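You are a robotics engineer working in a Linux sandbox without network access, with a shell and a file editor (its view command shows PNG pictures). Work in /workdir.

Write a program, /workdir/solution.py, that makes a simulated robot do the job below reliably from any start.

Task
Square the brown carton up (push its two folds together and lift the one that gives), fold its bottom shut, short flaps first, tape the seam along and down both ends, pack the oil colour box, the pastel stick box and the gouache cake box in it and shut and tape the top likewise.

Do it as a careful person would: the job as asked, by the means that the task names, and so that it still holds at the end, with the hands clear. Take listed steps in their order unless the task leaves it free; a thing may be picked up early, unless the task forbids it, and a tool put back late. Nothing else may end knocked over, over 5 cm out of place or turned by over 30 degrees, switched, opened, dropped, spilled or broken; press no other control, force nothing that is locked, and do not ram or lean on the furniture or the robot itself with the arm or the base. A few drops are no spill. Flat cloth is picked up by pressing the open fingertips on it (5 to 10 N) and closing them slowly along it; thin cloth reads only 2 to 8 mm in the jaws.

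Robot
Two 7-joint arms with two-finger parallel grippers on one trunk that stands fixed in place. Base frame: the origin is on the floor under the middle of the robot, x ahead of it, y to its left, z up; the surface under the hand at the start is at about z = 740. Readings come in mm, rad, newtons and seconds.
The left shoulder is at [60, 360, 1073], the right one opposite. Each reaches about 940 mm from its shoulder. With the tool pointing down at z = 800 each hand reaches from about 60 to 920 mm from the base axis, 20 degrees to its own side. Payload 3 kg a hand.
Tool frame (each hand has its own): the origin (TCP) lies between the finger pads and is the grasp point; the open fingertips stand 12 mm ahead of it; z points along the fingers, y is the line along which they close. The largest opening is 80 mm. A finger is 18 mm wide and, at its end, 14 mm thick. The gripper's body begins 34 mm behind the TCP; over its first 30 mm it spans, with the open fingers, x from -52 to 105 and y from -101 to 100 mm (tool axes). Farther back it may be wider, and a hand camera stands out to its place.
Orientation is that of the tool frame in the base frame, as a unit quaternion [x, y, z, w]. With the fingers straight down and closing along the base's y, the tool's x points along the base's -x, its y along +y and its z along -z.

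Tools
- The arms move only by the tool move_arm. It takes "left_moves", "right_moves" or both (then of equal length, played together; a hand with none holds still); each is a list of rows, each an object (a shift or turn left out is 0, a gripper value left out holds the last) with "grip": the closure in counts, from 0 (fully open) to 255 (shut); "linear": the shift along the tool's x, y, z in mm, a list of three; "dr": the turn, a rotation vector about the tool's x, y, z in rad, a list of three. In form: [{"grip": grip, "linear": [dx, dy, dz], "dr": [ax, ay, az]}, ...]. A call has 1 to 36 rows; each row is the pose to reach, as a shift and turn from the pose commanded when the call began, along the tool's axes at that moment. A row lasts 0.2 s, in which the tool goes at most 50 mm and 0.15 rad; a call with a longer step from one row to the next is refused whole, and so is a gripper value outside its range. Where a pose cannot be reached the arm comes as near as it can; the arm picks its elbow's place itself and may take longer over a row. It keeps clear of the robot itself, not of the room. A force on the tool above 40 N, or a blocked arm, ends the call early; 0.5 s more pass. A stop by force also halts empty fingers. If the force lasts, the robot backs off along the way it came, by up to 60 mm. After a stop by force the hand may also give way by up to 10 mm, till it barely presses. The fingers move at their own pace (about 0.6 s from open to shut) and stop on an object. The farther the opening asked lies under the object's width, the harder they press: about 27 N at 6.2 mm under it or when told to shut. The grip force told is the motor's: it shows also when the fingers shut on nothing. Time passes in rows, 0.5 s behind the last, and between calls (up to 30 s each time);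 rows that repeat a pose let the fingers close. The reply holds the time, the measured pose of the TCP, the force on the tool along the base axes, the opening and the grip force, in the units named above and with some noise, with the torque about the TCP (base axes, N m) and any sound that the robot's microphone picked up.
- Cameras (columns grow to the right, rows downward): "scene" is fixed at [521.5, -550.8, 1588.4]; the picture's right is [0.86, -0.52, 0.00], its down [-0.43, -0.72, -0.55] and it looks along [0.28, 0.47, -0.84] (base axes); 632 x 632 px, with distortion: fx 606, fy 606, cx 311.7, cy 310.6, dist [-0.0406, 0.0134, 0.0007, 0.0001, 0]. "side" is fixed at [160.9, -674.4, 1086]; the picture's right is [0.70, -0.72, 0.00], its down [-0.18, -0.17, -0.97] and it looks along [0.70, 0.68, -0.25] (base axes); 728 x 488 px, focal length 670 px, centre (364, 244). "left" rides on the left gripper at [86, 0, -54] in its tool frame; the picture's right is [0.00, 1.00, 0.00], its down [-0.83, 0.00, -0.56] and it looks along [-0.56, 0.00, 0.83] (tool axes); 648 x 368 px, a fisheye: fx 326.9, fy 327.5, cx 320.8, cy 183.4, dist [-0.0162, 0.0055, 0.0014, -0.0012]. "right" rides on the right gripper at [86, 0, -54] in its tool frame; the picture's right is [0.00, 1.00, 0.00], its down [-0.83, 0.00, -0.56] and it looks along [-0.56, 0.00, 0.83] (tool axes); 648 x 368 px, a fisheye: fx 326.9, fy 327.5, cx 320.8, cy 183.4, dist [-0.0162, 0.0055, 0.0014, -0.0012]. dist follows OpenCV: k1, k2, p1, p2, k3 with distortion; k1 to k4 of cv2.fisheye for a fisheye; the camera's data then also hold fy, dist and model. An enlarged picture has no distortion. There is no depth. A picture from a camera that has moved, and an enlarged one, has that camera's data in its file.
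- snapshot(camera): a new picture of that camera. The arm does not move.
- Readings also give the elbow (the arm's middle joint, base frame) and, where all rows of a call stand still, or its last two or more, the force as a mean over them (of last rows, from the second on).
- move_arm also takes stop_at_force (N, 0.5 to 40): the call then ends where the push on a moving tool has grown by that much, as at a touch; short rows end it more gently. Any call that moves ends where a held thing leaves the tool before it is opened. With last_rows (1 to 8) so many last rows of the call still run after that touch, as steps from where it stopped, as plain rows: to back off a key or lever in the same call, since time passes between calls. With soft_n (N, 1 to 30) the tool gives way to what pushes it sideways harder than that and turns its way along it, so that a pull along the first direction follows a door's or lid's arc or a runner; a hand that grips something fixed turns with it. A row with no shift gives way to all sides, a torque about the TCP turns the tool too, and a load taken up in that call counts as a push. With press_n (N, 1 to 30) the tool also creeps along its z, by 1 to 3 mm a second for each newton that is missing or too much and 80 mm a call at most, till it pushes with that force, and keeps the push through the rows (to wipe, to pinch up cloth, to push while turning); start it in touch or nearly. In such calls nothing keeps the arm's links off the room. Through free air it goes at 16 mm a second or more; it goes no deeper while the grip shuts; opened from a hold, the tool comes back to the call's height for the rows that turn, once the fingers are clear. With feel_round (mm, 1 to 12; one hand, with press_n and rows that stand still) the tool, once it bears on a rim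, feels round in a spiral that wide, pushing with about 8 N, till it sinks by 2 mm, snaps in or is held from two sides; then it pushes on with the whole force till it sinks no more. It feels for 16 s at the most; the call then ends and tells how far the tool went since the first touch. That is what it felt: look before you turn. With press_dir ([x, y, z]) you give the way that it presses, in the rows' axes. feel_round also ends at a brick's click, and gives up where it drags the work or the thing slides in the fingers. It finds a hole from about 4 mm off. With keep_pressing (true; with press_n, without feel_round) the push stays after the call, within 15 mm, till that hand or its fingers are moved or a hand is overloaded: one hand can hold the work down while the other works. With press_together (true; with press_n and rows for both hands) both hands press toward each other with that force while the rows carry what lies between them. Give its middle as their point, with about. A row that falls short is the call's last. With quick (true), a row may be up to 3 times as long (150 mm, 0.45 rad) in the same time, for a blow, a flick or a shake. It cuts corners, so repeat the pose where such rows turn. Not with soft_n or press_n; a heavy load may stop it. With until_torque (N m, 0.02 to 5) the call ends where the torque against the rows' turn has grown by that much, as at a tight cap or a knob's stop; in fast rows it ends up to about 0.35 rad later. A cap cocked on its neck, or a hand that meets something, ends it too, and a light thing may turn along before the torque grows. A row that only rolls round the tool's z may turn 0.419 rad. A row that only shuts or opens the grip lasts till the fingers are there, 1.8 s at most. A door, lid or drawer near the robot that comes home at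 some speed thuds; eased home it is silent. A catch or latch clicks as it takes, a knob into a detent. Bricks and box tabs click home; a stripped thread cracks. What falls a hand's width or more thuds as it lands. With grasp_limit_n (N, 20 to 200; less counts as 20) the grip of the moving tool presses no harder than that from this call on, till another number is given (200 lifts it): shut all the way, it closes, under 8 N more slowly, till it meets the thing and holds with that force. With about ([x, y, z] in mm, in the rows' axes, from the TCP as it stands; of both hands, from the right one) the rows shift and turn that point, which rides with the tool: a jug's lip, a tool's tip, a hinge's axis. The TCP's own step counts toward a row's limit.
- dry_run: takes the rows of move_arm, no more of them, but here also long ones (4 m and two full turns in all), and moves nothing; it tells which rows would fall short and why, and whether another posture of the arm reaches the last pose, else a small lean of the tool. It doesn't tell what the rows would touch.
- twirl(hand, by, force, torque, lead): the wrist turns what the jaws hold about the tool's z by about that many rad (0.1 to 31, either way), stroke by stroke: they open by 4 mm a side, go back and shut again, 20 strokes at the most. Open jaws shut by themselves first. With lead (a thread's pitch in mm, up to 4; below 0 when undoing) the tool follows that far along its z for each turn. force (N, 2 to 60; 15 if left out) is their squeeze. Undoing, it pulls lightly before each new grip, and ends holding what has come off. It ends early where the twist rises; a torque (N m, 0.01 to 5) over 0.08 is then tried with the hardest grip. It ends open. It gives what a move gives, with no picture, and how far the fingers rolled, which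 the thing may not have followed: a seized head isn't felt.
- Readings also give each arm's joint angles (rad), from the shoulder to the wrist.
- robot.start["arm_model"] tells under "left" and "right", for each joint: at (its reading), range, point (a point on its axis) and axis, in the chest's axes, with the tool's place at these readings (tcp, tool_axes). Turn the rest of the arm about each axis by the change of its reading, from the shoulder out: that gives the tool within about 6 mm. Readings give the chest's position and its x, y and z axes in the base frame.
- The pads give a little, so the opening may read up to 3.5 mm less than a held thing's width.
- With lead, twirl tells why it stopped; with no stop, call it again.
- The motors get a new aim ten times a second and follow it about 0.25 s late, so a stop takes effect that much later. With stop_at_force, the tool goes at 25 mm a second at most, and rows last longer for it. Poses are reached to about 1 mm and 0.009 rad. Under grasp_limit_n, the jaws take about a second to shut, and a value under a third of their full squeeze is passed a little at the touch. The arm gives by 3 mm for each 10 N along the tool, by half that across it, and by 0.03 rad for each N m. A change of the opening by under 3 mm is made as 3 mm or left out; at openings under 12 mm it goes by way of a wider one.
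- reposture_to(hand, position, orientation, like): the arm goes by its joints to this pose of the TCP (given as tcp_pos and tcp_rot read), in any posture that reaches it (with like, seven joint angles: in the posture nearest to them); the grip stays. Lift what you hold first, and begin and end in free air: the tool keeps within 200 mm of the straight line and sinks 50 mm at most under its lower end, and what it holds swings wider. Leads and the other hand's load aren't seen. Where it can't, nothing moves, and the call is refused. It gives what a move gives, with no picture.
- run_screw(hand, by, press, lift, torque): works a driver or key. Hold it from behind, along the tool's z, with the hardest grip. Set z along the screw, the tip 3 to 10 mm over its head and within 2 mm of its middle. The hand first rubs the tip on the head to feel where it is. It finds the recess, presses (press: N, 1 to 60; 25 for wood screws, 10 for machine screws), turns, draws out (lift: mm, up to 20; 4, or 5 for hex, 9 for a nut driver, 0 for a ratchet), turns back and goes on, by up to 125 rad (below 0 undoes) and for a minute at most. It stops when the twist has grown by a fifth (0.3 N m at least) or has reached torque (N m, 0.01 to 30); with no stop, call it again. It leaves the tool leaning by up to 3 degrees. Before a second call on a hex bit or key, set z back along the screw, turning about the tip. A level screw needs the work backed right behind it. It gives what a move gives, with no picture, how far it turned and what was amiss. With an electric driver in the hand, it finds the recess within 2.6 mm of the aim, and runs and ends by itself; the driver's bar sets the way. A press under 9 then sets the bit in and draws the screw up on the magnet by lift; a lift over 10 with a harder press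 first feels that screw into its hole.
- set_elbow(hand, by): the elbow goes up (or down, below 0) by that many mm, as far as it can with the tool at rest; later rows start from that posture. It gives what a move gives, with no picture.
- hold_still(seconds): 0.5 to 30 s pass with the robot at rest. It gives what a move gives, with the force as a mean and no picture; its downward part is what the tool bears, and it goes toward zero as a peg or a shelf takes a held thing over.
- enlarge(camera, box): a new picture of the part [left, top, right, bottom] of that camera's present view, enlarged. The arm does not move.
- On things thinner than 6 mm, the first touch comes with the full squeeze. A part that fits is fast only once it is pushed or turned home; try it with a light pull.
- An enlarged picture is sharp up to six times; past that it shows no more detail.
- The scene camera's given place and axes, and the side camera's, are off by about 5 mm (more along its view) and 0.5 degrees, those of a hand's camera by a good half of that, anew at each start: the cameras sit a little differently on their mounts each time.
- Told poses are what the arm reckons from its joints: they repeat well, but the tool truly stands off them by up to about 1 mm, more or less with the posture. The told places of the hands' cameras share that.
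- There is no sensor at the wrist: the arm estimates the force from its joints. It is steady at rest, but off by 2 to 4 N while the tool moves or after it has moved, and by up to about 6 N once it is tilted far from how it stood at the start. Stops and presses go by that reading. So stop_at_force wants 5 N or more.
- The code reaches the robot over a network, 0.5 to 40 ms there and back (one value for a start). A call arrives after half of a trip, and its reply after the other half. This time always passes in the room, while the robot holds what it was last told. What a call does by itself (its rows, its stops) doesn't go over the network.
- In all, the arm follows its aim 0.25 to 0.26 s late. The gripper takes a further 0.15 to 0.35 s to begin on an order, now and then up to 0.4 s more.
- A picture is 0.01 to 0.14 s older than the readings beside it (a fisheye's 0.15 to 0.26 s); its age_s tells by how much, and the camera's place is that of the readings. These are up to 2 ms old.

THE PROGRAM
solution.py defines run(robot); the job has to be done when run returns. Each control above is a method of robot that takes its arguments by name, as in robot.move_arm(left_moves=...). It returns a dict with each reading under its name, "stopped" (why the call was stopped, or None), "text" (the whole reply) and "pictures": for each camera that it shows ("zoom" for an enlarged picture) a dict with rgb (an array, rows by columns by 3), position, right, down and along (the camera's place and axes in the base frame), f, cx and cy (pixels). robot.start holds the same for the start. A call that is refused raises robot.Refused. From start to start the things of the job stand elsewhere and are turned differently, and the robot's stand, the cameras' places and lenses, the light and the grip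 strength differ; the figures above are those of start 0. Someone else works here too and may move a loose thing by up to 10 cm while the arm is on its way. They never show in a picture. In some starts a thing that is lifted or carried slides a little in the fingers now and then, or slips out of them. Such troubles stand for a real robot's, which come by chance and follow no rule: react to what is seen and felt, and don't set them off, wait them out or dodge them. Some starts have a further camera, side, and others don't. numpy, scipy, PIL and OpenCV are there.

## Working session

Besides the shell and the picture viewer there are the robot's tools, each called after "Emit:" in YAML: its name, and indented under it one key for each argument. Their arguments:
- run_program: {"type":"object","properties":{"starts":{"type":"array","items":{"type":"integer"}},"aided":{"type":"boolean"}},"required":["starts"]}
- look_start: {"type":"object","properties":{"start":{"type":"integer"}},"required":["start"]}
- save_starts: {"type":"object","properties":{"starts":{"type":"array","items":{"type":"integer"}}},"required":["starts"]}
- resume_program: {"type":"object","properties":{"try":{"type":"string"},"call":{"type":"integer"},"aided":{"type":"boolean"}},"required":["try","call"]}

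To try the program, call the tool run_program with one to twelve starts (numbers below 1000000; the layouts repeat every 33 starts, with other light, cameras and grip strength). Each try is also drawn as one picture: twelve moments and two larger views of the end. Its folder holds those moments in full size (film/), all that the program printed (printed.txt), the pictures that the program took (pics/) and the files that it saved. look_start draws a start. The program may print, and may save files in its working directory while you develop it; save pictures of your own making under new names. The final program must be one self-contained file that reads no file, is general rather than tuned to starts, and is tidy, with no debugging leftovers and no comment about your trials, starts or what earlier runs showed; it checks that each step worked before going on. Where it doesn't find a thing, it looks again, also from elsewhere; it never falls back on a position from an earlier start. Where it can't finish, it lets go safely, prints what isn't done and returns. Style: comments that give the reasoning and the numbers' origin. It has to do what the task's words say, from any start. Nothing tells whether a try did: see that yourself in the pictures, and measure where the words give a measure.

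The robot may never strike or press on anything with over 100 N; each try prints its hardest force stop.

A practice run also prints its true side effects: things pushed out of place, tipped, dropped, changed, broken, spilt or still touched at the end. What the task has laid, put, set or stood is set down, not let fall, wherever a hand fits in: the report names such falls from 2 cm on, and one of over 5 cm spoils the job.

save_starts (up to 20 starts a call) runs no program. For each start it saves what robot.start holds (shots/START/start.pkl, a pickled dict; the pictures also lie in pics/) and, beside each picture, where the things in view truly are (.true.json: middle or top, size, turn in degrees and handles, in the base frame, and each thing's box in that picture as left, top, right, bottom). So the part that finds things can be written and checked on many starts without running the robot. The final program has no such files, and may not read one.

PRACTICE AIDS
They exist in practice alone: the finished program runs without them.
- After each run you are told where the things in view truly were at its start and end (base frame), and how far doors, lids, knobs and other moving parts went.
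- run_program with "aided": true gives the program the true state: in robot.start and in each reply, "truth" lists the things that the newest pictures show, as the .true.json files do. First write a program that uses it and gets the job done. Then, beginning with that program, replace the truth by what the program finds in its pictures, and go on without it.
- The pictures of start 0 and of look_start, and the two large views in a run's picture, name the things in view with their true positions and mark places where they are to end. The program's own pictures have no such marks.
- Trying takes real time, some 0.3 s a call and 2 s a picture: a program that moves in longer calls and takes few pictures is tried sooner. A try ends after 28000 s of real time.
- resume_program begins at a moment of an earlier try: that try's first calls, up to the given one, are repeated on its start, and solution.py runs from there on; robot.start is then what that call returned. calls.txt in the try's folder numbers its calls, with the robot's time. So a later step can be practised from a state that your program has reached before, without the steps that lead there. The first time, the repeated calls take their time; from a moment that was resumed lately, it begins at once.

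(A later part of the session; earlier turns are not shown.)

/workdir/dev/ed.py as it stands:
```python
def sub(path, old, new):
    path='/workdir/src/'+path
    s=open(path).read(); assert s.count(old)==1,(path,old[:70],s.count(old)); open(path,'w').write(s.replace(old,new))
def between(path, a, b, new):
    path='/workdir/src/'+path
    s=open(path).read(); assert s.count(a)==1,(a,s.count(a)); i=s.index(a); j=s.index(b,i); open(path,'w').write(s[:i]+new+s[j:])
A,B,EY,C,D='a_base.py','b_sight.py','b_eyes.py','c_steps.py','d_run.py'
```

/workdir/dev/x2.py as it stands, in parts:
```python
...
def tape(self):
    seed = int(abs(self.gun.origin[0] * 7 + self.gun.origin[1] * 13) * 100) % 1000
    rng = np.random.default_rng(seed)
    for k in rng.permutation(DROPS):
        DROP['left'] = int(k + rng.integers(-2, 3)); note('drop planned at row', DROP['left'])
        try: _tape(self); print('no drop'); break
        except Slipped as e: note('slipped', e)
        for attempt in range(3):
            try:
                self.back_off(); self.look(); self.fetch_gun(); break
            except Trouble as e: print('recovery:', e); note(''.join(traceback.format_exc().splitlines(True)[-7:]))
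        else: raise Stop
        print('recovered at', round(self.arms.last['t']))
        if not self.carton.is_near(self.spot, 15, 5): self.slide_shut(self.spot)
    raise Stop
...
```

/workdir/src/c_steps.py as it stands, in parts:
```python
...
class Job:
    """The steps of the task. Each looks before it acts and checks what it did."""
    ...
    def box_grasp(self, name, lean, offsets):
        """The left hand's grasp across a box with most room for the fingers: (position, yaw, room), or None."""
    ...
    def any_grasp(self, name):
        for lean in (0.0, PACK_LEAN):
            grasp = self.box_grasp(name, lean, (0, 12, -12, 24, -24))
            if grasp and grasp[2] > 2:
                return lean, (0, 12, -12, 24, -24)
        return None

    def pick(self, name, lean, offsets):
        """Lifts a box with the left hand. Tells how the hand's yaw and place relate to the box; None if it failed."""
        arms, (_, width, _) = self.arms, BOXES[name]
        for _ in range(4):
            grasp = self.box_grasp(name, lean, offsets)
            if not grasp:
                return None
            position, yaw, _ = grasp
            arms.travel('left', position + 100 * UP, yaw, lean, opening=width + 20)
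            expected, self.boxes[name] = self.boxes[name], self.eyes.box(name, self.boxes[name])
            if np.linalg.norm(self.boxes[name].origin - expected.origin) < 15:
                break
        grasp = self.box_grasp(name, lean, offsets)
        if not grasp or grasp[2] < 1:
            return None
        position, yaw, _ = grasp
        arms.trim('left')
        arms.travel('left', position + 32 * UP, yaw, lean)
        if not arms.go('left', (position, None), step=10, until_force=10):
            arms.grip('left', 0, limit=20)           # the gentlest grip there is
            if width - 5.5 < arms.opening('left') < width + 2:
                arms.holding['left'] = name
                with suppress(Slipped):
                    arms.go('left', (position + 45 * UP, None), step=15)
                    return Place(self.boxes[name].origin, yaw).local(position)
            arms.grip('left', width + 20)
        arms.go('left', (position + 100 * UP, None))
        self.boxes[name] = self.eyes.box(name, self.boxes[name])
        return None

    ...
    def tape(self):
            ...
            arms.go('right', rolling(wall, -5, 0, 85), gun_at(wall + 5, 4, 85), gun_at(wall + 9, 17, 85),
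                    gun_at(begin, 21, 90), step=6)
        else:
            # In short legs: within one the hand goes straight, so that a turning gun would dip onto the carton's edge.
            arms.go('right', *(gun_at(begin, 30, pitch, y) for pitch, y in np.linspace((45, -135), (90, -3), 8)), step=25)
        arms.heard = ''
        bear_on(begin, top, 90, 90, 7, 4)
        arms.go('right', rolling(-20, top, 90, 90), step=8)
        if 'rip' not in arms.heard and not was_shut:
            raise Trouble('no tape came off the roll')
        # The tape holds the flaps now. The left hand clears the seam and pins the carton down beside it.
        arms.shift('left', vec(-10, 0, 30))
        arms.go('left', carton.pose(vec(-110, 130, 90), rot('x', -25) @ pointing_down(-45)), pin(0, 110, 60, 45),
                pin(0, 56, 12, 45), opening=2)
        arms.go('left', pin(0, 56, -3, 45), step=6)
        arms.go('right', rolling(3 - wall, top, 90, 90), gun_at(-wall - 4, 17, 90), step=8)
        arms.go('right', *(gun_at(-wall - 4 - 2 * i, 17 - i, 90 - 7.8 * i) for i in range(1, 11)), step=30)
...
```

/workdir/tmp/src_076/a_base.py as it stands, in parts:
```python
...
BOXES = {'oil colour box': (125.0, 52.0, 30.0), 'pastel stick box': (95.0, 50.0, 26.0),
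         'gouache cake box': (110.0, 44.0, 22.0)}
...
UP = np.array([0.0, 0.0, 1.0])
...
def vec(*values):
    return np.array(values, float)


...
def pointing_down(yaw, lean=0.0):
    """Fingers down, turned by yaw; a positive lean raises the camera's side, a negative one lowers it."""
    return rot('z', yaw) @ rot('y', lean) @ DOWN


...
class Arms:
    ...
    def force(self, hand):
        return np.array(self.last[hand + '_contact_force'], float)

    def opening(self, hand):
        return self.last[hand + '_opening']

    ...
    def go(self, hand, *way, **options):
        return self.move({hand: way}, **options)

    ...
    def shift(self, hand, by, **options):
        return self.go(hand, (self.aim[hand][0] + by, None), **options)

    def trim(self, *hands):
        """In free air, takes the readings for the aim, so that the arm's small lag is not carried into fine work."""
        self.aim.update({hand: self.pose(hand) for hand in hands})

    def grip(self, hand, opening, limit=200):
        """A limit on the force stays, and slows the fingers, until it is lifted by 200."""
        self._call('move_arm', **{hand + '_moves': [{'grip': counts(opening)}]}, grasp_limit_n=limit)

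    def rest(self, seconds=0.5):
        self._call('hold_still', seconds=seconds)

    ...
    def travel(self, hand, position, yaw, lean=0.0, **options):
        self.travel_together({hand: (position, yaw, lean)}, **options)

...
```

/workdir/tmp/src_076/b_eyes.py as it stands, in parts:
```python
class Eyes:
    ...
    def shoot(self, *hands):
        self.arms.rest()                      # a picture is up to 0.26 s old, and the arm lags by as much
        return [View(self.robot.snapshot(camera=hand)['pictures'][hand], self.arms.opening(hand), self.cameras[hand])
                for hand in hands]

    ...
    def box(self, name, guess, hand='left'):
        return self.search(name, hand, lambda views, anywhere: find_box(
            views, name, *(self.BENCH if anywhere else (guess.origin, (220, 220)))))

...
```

```bash
cd /workdir; cat > dev/x4.py <<'E'

def clear_bench(self):
    arms = self.arms
    for name, depths in (('oil colour box', (0.6, 1.25, 2.2, 3.1, 4)), ('pastel stick box', (0, 0.3, 0.6, 0.9)), ('gouache cake box', (0.3, 0.6, 0.9, 0.9, -9, 1.25, 1.55))):
        width = BOXES[name][1]
        lean, offsets = self.any_grasp(name)
        position, yaw, _ = self.box_grasp(name, lean, offsets)
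        arms.travel('left', position + 100 * UP, yaw, lean, opening=width + 20)
        self.boxes[name] = self.eyes.box(name, self.boxes[name])
        position, yaw, _ = self.box_grasp(name, lean, offsets)
        arms.trim('left'); arms.go('left', (position, None), step=10, until_force=10)
        out = []
        for depth in depths:
            if depth == -9:
                arms.rest(1); f0 = arms.force('left'); arms.holding['left'] = name
                try:
                    arms.shift('left', 30 * UP, step=15); arms.rest(1); out.append(f"lifted {arms.force('left') - f0} {arms.opening('left') - width:.1f}/{arms.last['left_grasp_force']:.1f}")
                    for k in range(2):
                        arms.go('left', (position + vec(0, 120, 40), pointing_down(yaw + 40, 22)), (position + 30 * UP, pointing_down(yaw, lean)))
                    self.eyes.shoot('left')
                    arms.go('left', (position, None), step=5)
                    out.append(f"carried {arms.opening('left') - width:.1f}/{arms.last['left_grasp_force']:.1f}")
                except Slipped: out.append('SLIPPED'); break
                arms.holding['left'] = None
                continue
            arms.grip('left', width + 5); arms.heard = ''
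            arms.grip('left', width - depth); a = (arms.opening('left') - width, arms.last['left_grasp_force'])
            arms.rest()
            out.append(f"{depth}: {a[0]:.1f}/{a[1]:.1f} {arms.opening('left') - width:.1f}/{arms.last['left_grasp_force']:.1f}{arms.heard}")
        print(name, lean, ' | '.join(out))
        arms.grip('left', width + 20); arms.shift('left', 100 * UP)
    raise Stop
Job.clear_bench = clear_bench
E
dev/m "" dev/x4.py
```

```text
(no output)
```

Emit:
resume_program:
  try: "076_start263"
  call: 17
  aided: false

```text
start 263: the program ran to its end; ended at 113 s after 71 calls; force stops 0; side effects: none; picture: runs/079_start263/film.png
truly, at the start (base frame, mm): brown carton middle [612.0, -112.0, 742.0], turned -97.0 degrees; oil colour box middle [552.0, 205.0, 755.0], turned -77.0 degrees; brown carton inside top [570.0, -107.0, 818.0], turned -97.0 degrees; pastel stick box middle [641.0, 96.0, 753.0], turned -90.0 degrees; gouache cake box middle [676.0, 244.0, 751.0], turned -163.0 degrees; brown carton back bottom flap middle [507.0, -250.0, 751.0], turned to 0.0 degrees (shut 90.0, open 0.0); brown carton back wall middle [593.0, -261.0, 751.0], turned to 178.0 degrees (shut 90.0, open 0.0); brown carton right bottom flap middle [506.0, -285.0, 744.0], turned to -0.0 degrees (shut 90.0, open 0.0); brown carton back top flap middle [678.0, -272.0, 751.0], turned to 0.0 degrees (shut 90.0, open 0.0); brown carton front bottom flap middle [526.0, -101.0, 742.0], turned to 0.0 degrees (shut 90.0, open 0.0); brown carton left bottom flap middle [535.0, -67.0, 748.0], turned to 0.0 degrees (shut 90.0, open 0.0); brown carton left wall middle [616.0, -77.0, 748.0], turned to 2.0 degrees (shut 90.0, open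 0.0); brown carton front top flap middle [698.0, -123.0, 742.0], turned to 0.0 degrees (shut 90.0, open 0.0); brown carton left top flap middle [698.0, -88.0, 748.0], turned to 0.0 degrees (shut 90.0, open 0.0); red tape gun middle [654.0, -466.0, 769.0], turned 10.0 degrees
truly, at the end (base frame, mm): brown carton middle [612.0, -112.0, 742.0], turned -97.0 degrees; oil colour box middle [552.0, 206.0, 755.0], turned -78.0 degrees; brown carton inside top [570.0, -107.0, 818.0], turned -97.0 degrees; pastel stick box middle [641.0, 96.0, 753.0], turned -90.0 degrees; gouache cake box middle [677.0, 242.0, 751.0], turned -163.0 degrees; brown carton left wall middle [616.0, -77.0, 748.0], turned to 2.0 degrees (shut 90.0, open 0.0); brown carton left top flap middle [698.0, -88.0, 748.0], turned to 0.0 degrees (shut 90.0, open 0.0); brown carton left bottom flap middle [535.0, -67.0, 748.0], turned to 0.0 degrees (shut 90.0, open 0.0); brown carton right bottom flap middle [506.0, -285.0, 744.0], turned to -0.0 degrees (shut 90.0, open 0.0); brown carton back bottom flap middle [507.0, -250.0, 751.0], turned to 0.0 degrees (shut 90.0, open 0.0); brown carton back wall middle [593.0, -261.0, 751.0], turned to 178.0 degrees (shut 90.0, open 0.0); red tape gun middle [654.0, -466.0, 769.0], turned 10.0 degrees; brown carton front top flap middle [698.0, -123.0, 742.0], turned to 0.0 degrees (shut 90.0, open 0.0); brown carton front bottom flap middle [526.0, -101.0, 742.0], turned to 0.0 degrees (shut 90.0, open 0.0); brown carton back top flap middle [678.0, -272.0, 751.0], turned to 0.0 degrees (shut 90.0, open 0.0)
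truly, parts that move: brown carton back bottom flap turns from 90 (shut) to 0 (open) degrees: 0 at the start, 0 to 0 on the way, 0 at the end; brown carton back wall turns from 90 (shut) to 0 (open) degrees: 178 at the start, 178 to 178 on the way, 178 at the end; brown carton right bottom flap turns from 90 (shut) to 0 (open) degrees: -0 at the start, -0 to -0 on the way, -0 at the end; brown carton back top flap turns from 90 (shut) to 0 (open) degrees: 0 at the start, 0 to 0 on the way, 0 at the end; brown carton front bottom flap turns from 90 (shut) to 0 (open) degrees: 0 at the start, 0 to 0 on the way, 0 at the end; brown carton left bottom flap turns from 90 (shut) to 0 (open) degrees: 0 at the start, 0 to 0 on the way, 0 at the end; brown carton left wall turns from 90 (shut) to 0 (open) degrees: 2 at the start, 2 to 2 on the way, 2 at the end; brown carton front top flap turns from 90 (shut) to 0 (open) degrees: 0 at the start, 0 to 0 on the way, 0 at the end
restored survey mismatch 0.6
oil colour box 0.0 0.6: 0.1/2.2 0.1/2.0 | 1.25: -0.2/4.6 -0.2/4.7 | 2.2: -0.4/6.1 -0.4/6.1 | 3.1: -0.4/10.9 -0.6/10.1 | 4: -0.6/12.4 -0.6/12.5
pastel stick box 0.0 0: 0.4/0.3 0.4/0.4 | 0.3: -0.1/1.7 -0.1/1.6 | 0.6: -0.1/17.1 -0.1/17.7 | 0.9: -0.1/17.2 -0.1/17.4
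gouache cake box 0.0 0.3: -2.7/15.7 -3.0/15.4 | 0.6: -0.8/0.1 -0.8/0.1 | 0.9: -0.8/0.1 -0.8/0.0 | 0.9: -0.8/0.1 -0.8/0.1 | lifted [ 0.5 -0.2 -0.7] -0.8/0.1 | carried -0.3/1.3 | 1.25: -0.8/0.4 -0.8/0.4 | 1.55: -1.3/1.1 -1.3/0.9
```

```bash
cd /workdir
python3 - <<'E'
exec(open('/workdir/dev/ed.py').read())
sub(C,"""            arms.grip('left', 0, limit=20)           # the gentlest grip there is
            if width - 5.5 < arms.opening('left') < width + 2:
""","""            if self.hold_gently(width):
""")
sub(C,"""    def pick(self, name, lean, offsets):""","""    def hold_gently(self, width):
        \"\"\"Shuts the left hand to just under a box's width, which is gentler on the paints than any limit on the force.\"\"\"
        for under in (4, 7.5):            # the deeper one is for a box that has given
            self.arms.grip('left', width - under, limit=20)
            if self.arms.last['left_grasp_force'] > 5:
                return self.arms.opening('left') < width + 2
        return False

    def pick(self, name, lean, offsets):""")
E
grep -n "grasp_force\|_opening" dev/mock.py | head; dev/m tape
```

```text
16:            d.update({h+'_tcp_pos':s.p[h].tolist(),h+'_tcp_rot':Ro.from_matrix(s.r[h]).as_quat().tolist(),h+'_contact_force':[0,0,0],h+'_moment':[0,0,0],h+'_opening':s.o[h],h+'_grasp_force':int(os.environ.get('G',22)),h+'_joint angles':[0,0,0,2,0,1,np.radians((q7+225)%360-225)]})
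```

Emit:
resume_program:
  try: "076_start250"
  call: 176
  aided: true

```text
start 250: the program ran to its end; ended at 366 s after 40 calls; force stops 0; side effects: none; picture: runs/080_start250/film.png
truly, at the start (base frame, mm): brown carton middle [647.0, -56.0, 742.0], turned -85.0 degrees; oil colour box middle [631.0, 221.0, 755.0], turned 144.0 degrees; brown carton inside top [605.0, -59.0, 818.0], turned -85.0 degrees; pastel stick box middle [826.0, 142.0, 753.0], turned 179.0 degrees; gouache cake box middle [799.0, 238.0, 751.0], turned 25.0 degrees; brown carton back bottom flap middle [573.0, -212.0, 751.0], turned to 0.0 degrees (shut 90.0, open 0.0); brown carton back wall middle [659.0, -205.0, 751.0], turned to 178.0 degrees (shut 90.0, open 0.0); brown carton right bottom flap middle [580.0, -247.0, 744.0], turned to -0.0 degrees (shut 90.0, open 0.0); brown carton right wall middle [662.0, -241.0, 744.0], turned to 2.0 degrees (shut 90.0, open 0.0); brown carton back top flap middle [745.0, -198.0, 751.0], turned to 0.0 degrees (shut 90.0, open 0.0); brown carton right top flap middle [744.0, -234.0, 744.0], turned to -0.0 degrees (shut 90.0, open 0.0); brown carton front bottom flap middle [561.0, -63.0, 742.0], turned to 0.0 degrees (shut 90.0, open 0.0); brown carton left bottom flap middle [562.0, -28.0, 748.0], turned to 0.0 degrees (shut 90.0, open 0.0); brown carton left wall middle [644.0, -21.0, 748.0], turned to 2.0 degrees (shut 90.0, open 0.0); brown carton front top flap middle [733.0, -49.0, 742.0], turned to 0.0 degrees (shut 90.0, open 0.0); brown carton left top flap middle [727.0, -14.0, 748.0], turned to 0.0 degrees (shut 90.0, open 0.0)
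truly, at the end (base frame, mm): brown carton middle [676.0, 20.0, 864.0], turned 175.0 degrees; oil colour box middle [636.0, 255.0, 755.0], turned 180.0 degrees; pastel stick box middle [756.0, 355.0, 753.0], turned -180.0 degrees; gouache cake box middle [776.0, 255.0, 751.0], turned 0.0 degrees; red tape gun middle [756.0, -462.0, 769.0], turned 7.0 degrees; brown carton front bottom flap middle [673.0, -18.0, 912.0], turned to 90.3 degrees (shut 90.0, open 0.0); brown carton left bottom flap middle [740.0, -62.0, 908.0], turned to 90.0 degrees (shut 90.0, open 0.0); brown carton right bottom flap middle [593.0, -52.0, 908.0], turned to 90.0 degrees (shut 90.0, open 0.0); brown carton back bottom flap middle [660.0, -95.0, 912.0], turned to 90.3 degrees (shut 90.0, open 0.0); brown carton left wall middle [778.0, -67.0, 864.0], turned to 87.4 degrees (shut 90.0, open 0.0); brown carton right wall middle [555.0, -47.0, 864.0], turned to 87.4 degrees (shut 90.0, open 0.0); brown carton front top flap middle [676.0, 19.0, 778.0], turned to 1.0 degrees (shut 90.0, open 0.0); brown carton back wall middle [656.0, -133.0, 864.0], turned to 92.6 degrees (shut 90.0, open 0.0); brown carton left top flap middle [778.0, -67.0, 782.0], turned to 0.0 degrees (shut 90.0, open 0.0); brown carton right top flap middle [555.0, -47.0, 782.0], turned to 0.0 degrees (shut 90.0, open 0.0); brown carton back top flap middle [656.0, -132.0, 778.0], turned to 1.0 degrees (shut 90.0, open 0.0)
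truly, parts that move: brown carton back bottom flap turns from 90 (shut) to 0 (open) degrees: 0 at the start, 0 to 90.3 on the way, 90.3 at the end; brown carton back wall turns from 90 (shut) to 0 (open) degrees: 178 at the start, 92.5 to 178 on the way, 92.6 at the end; brown carton right bottom flap turns from 90 (shut) to 0 (open) degrees: -0 at the start, -0 to 90 on the way, 90 at the end; brown carton right wall turns from 90 (shut) to 0 (open) degrees: 2 at the start, 2 to 87.5 on the way, 87.4 at the end; brown carton back top flap turns from 90 (shut) to 0 (open) degrees: 0 at the start, 0 to 1.8 on the way, 1 at the end; brown carton right top flap turns from 90 (shut) to 0 (open) degrees: -0 at the start, -0 to -0 on the way, 0 at the end; brown carton front bottom flap turns from 90 (shut) to 0 (open) degrees: 0 at the start, 0 to 90.3 on the way, 90.3 at the end; brown carton left bottom flap turns from 90 (shut) to 0 (open) degrees: 0 at the start, 0 to 90 on the way, 90 at the end
restored fetch_gun mismatch 0.4
```

```bash
cd /workdir; grep TW runs/080_start250/log.txt | sed 's/  */ /g; s/\[ /[/g; s/ C\[.* t [0-9na -]*/ /; s/R\[[^]]*\]//; s/__*/_/g' | cut -c1-120
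```

```text
311.3 tape:1620 F[3.2 2.2 -2.3]o22.0g26m45 TW-1,[-0.8_-1._-3.3]
313.9 tape:1622 F[5.5 3.9 -6.3]o22.0g25m53 TW-1,[-0.5_-1.2_-4.4]
319.1 tape:1631 F[5.1 2.2 -5.4]o22.0g24m53 TW-1,[-1.1_0.5_-3.8]
320.6 tape:1633 F[5.1 2.7 3.7]o22.0g26m51 TW-1,[-1.1_-0.1_-4.4] heard: rip
324.1 tape:1634 F[6.8 2.5 3. ]o22.0g26m66 TW-1,[-0.9_0.4_-2.6] heard: rip, rip
324.9 tape:1638 L[566.4 -45.4 951.9]F[-0.2 -1. -0.8]o46.0g0m44 TW-1,[-0.6_0.4_-2.1]
328.7 tape:1639 L[670.8 1. 937.4]F[-0.6 1.1 -1.8]o2.0g0m40 TW-1,[-0.6_0.1_-2.1]
329.8 tape:1641 L[671.6 0.5 928.7]F[-2. 0.4 9. ]o2.0g0m40 TW-0,[-0.6_0.4_-2.2]
332.9 tape:1642 F[5.8 3.1 -5.9]o22.0g26m49 TW-0,[-0.7_0.3_-2._] heard: rip, rip
335.4 tape:1643 F[6.7 3. -5.4]o22.0g25m15 TW-1,[-0.4_-1.1_-4.1] [-86 11 112 161 118 68 -62]
337.4 tape:1645 L[699.3 -68.8 940. ]F[-0.8 -0.7 -1.2]o80.1g0m46 TW-1,[-0.5_-0.3_-3.8]
338.7 tape:1646 L[698.8 -69.4 927.1]F[-1.9 0.5 14.5]o79.9g0m45 TW-0,[-1.1_-0.1_-1.7]
339.8 tape:1647 F[5.2 2.4 -5.2]o22.0g25m15 TW-1,[-1.2_-0.5_-3.9]
341.2 tape:1649 F[-1.4 3.6 -4.8]o22.2g25m17 TW-1,[-0.9_-0.4_-4.3] heard: rip
343.8 tape:1650 F[1.3 3.4 -3.8]o22.2g25m18 TW-1,[-1._-0.7_-4.3] heard: rip
346.9 tape:1652 F[2.2 3.1 -5.4]o22.4g25m25 TW-2,[-5.2_-1.1_-6.6]
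347.8 tape:1655 F[-1.2 3.1 -5. ]o22.4g25m26 TW-1,[-4.4_-1.3_-5.2] heard: snap
349.0 tape:1656 F[6.4 1.8 -5.9]o22.4g25m22 TW-1,[-5.4_-1.5_-5.4]
351.5 tape:1657 L[686.9 133.7 1044.2]F[0.3 -1.2 -1.7]o80.1g0m70 TW-1,[-5.3_-1.6_-5.3]
355.3 tape:1659 F[5.4 2.6 -4.7]o22.0g24m44 TW-1,[-4.6_-0.7_-3.5]
357.8 return_gun:1563 F[4. 2. -4.9]o22.0g25m47 TW-2,[-4.3_-2.2_-4.9]
362.6 return_gun:1565 F[0.4 -0.3 -3.1]o22.0g25m55 TW-1,[-3.6_-1.4_-2.3]
363.7 return_gun:1566 F[1.1 -1.3 -1.9]o22.0g25m55 TW0,[-3.8_-1.3_0.6]
```

```bash
cd /workdir
python3 - <<'E'
exec(open('/workdir/dev/ed.py').read())
sub(C,"if 'rip' not in arms.heard and not was_shut:","if 'rip' not in arms.heard:")
E
sed -i 's/if not self.carton.is_near(self.spot, 15, 5): self.slide_shut(self.spot)/self.slide_to_spot()/' dev/x2.py
dev/m; python3 dev/mock.py 063_start18 | tail -5; G=42 E=550 python3 dev/mock.py 063_start18 | tail -5; dev/m "" dev/x2.py
```

```text
The carton is packed, shut and taped.

mock ended t 836 calls 453
('left', 'put_in', 1749, 'f') 701
('right', 'return_gun', 1565, 'tape') 701
('right', 'crease_short_flap', 1299, 'f') 701
('right', 'tape', 1620, 'f') 701
mock ended t 853 calls 458
```

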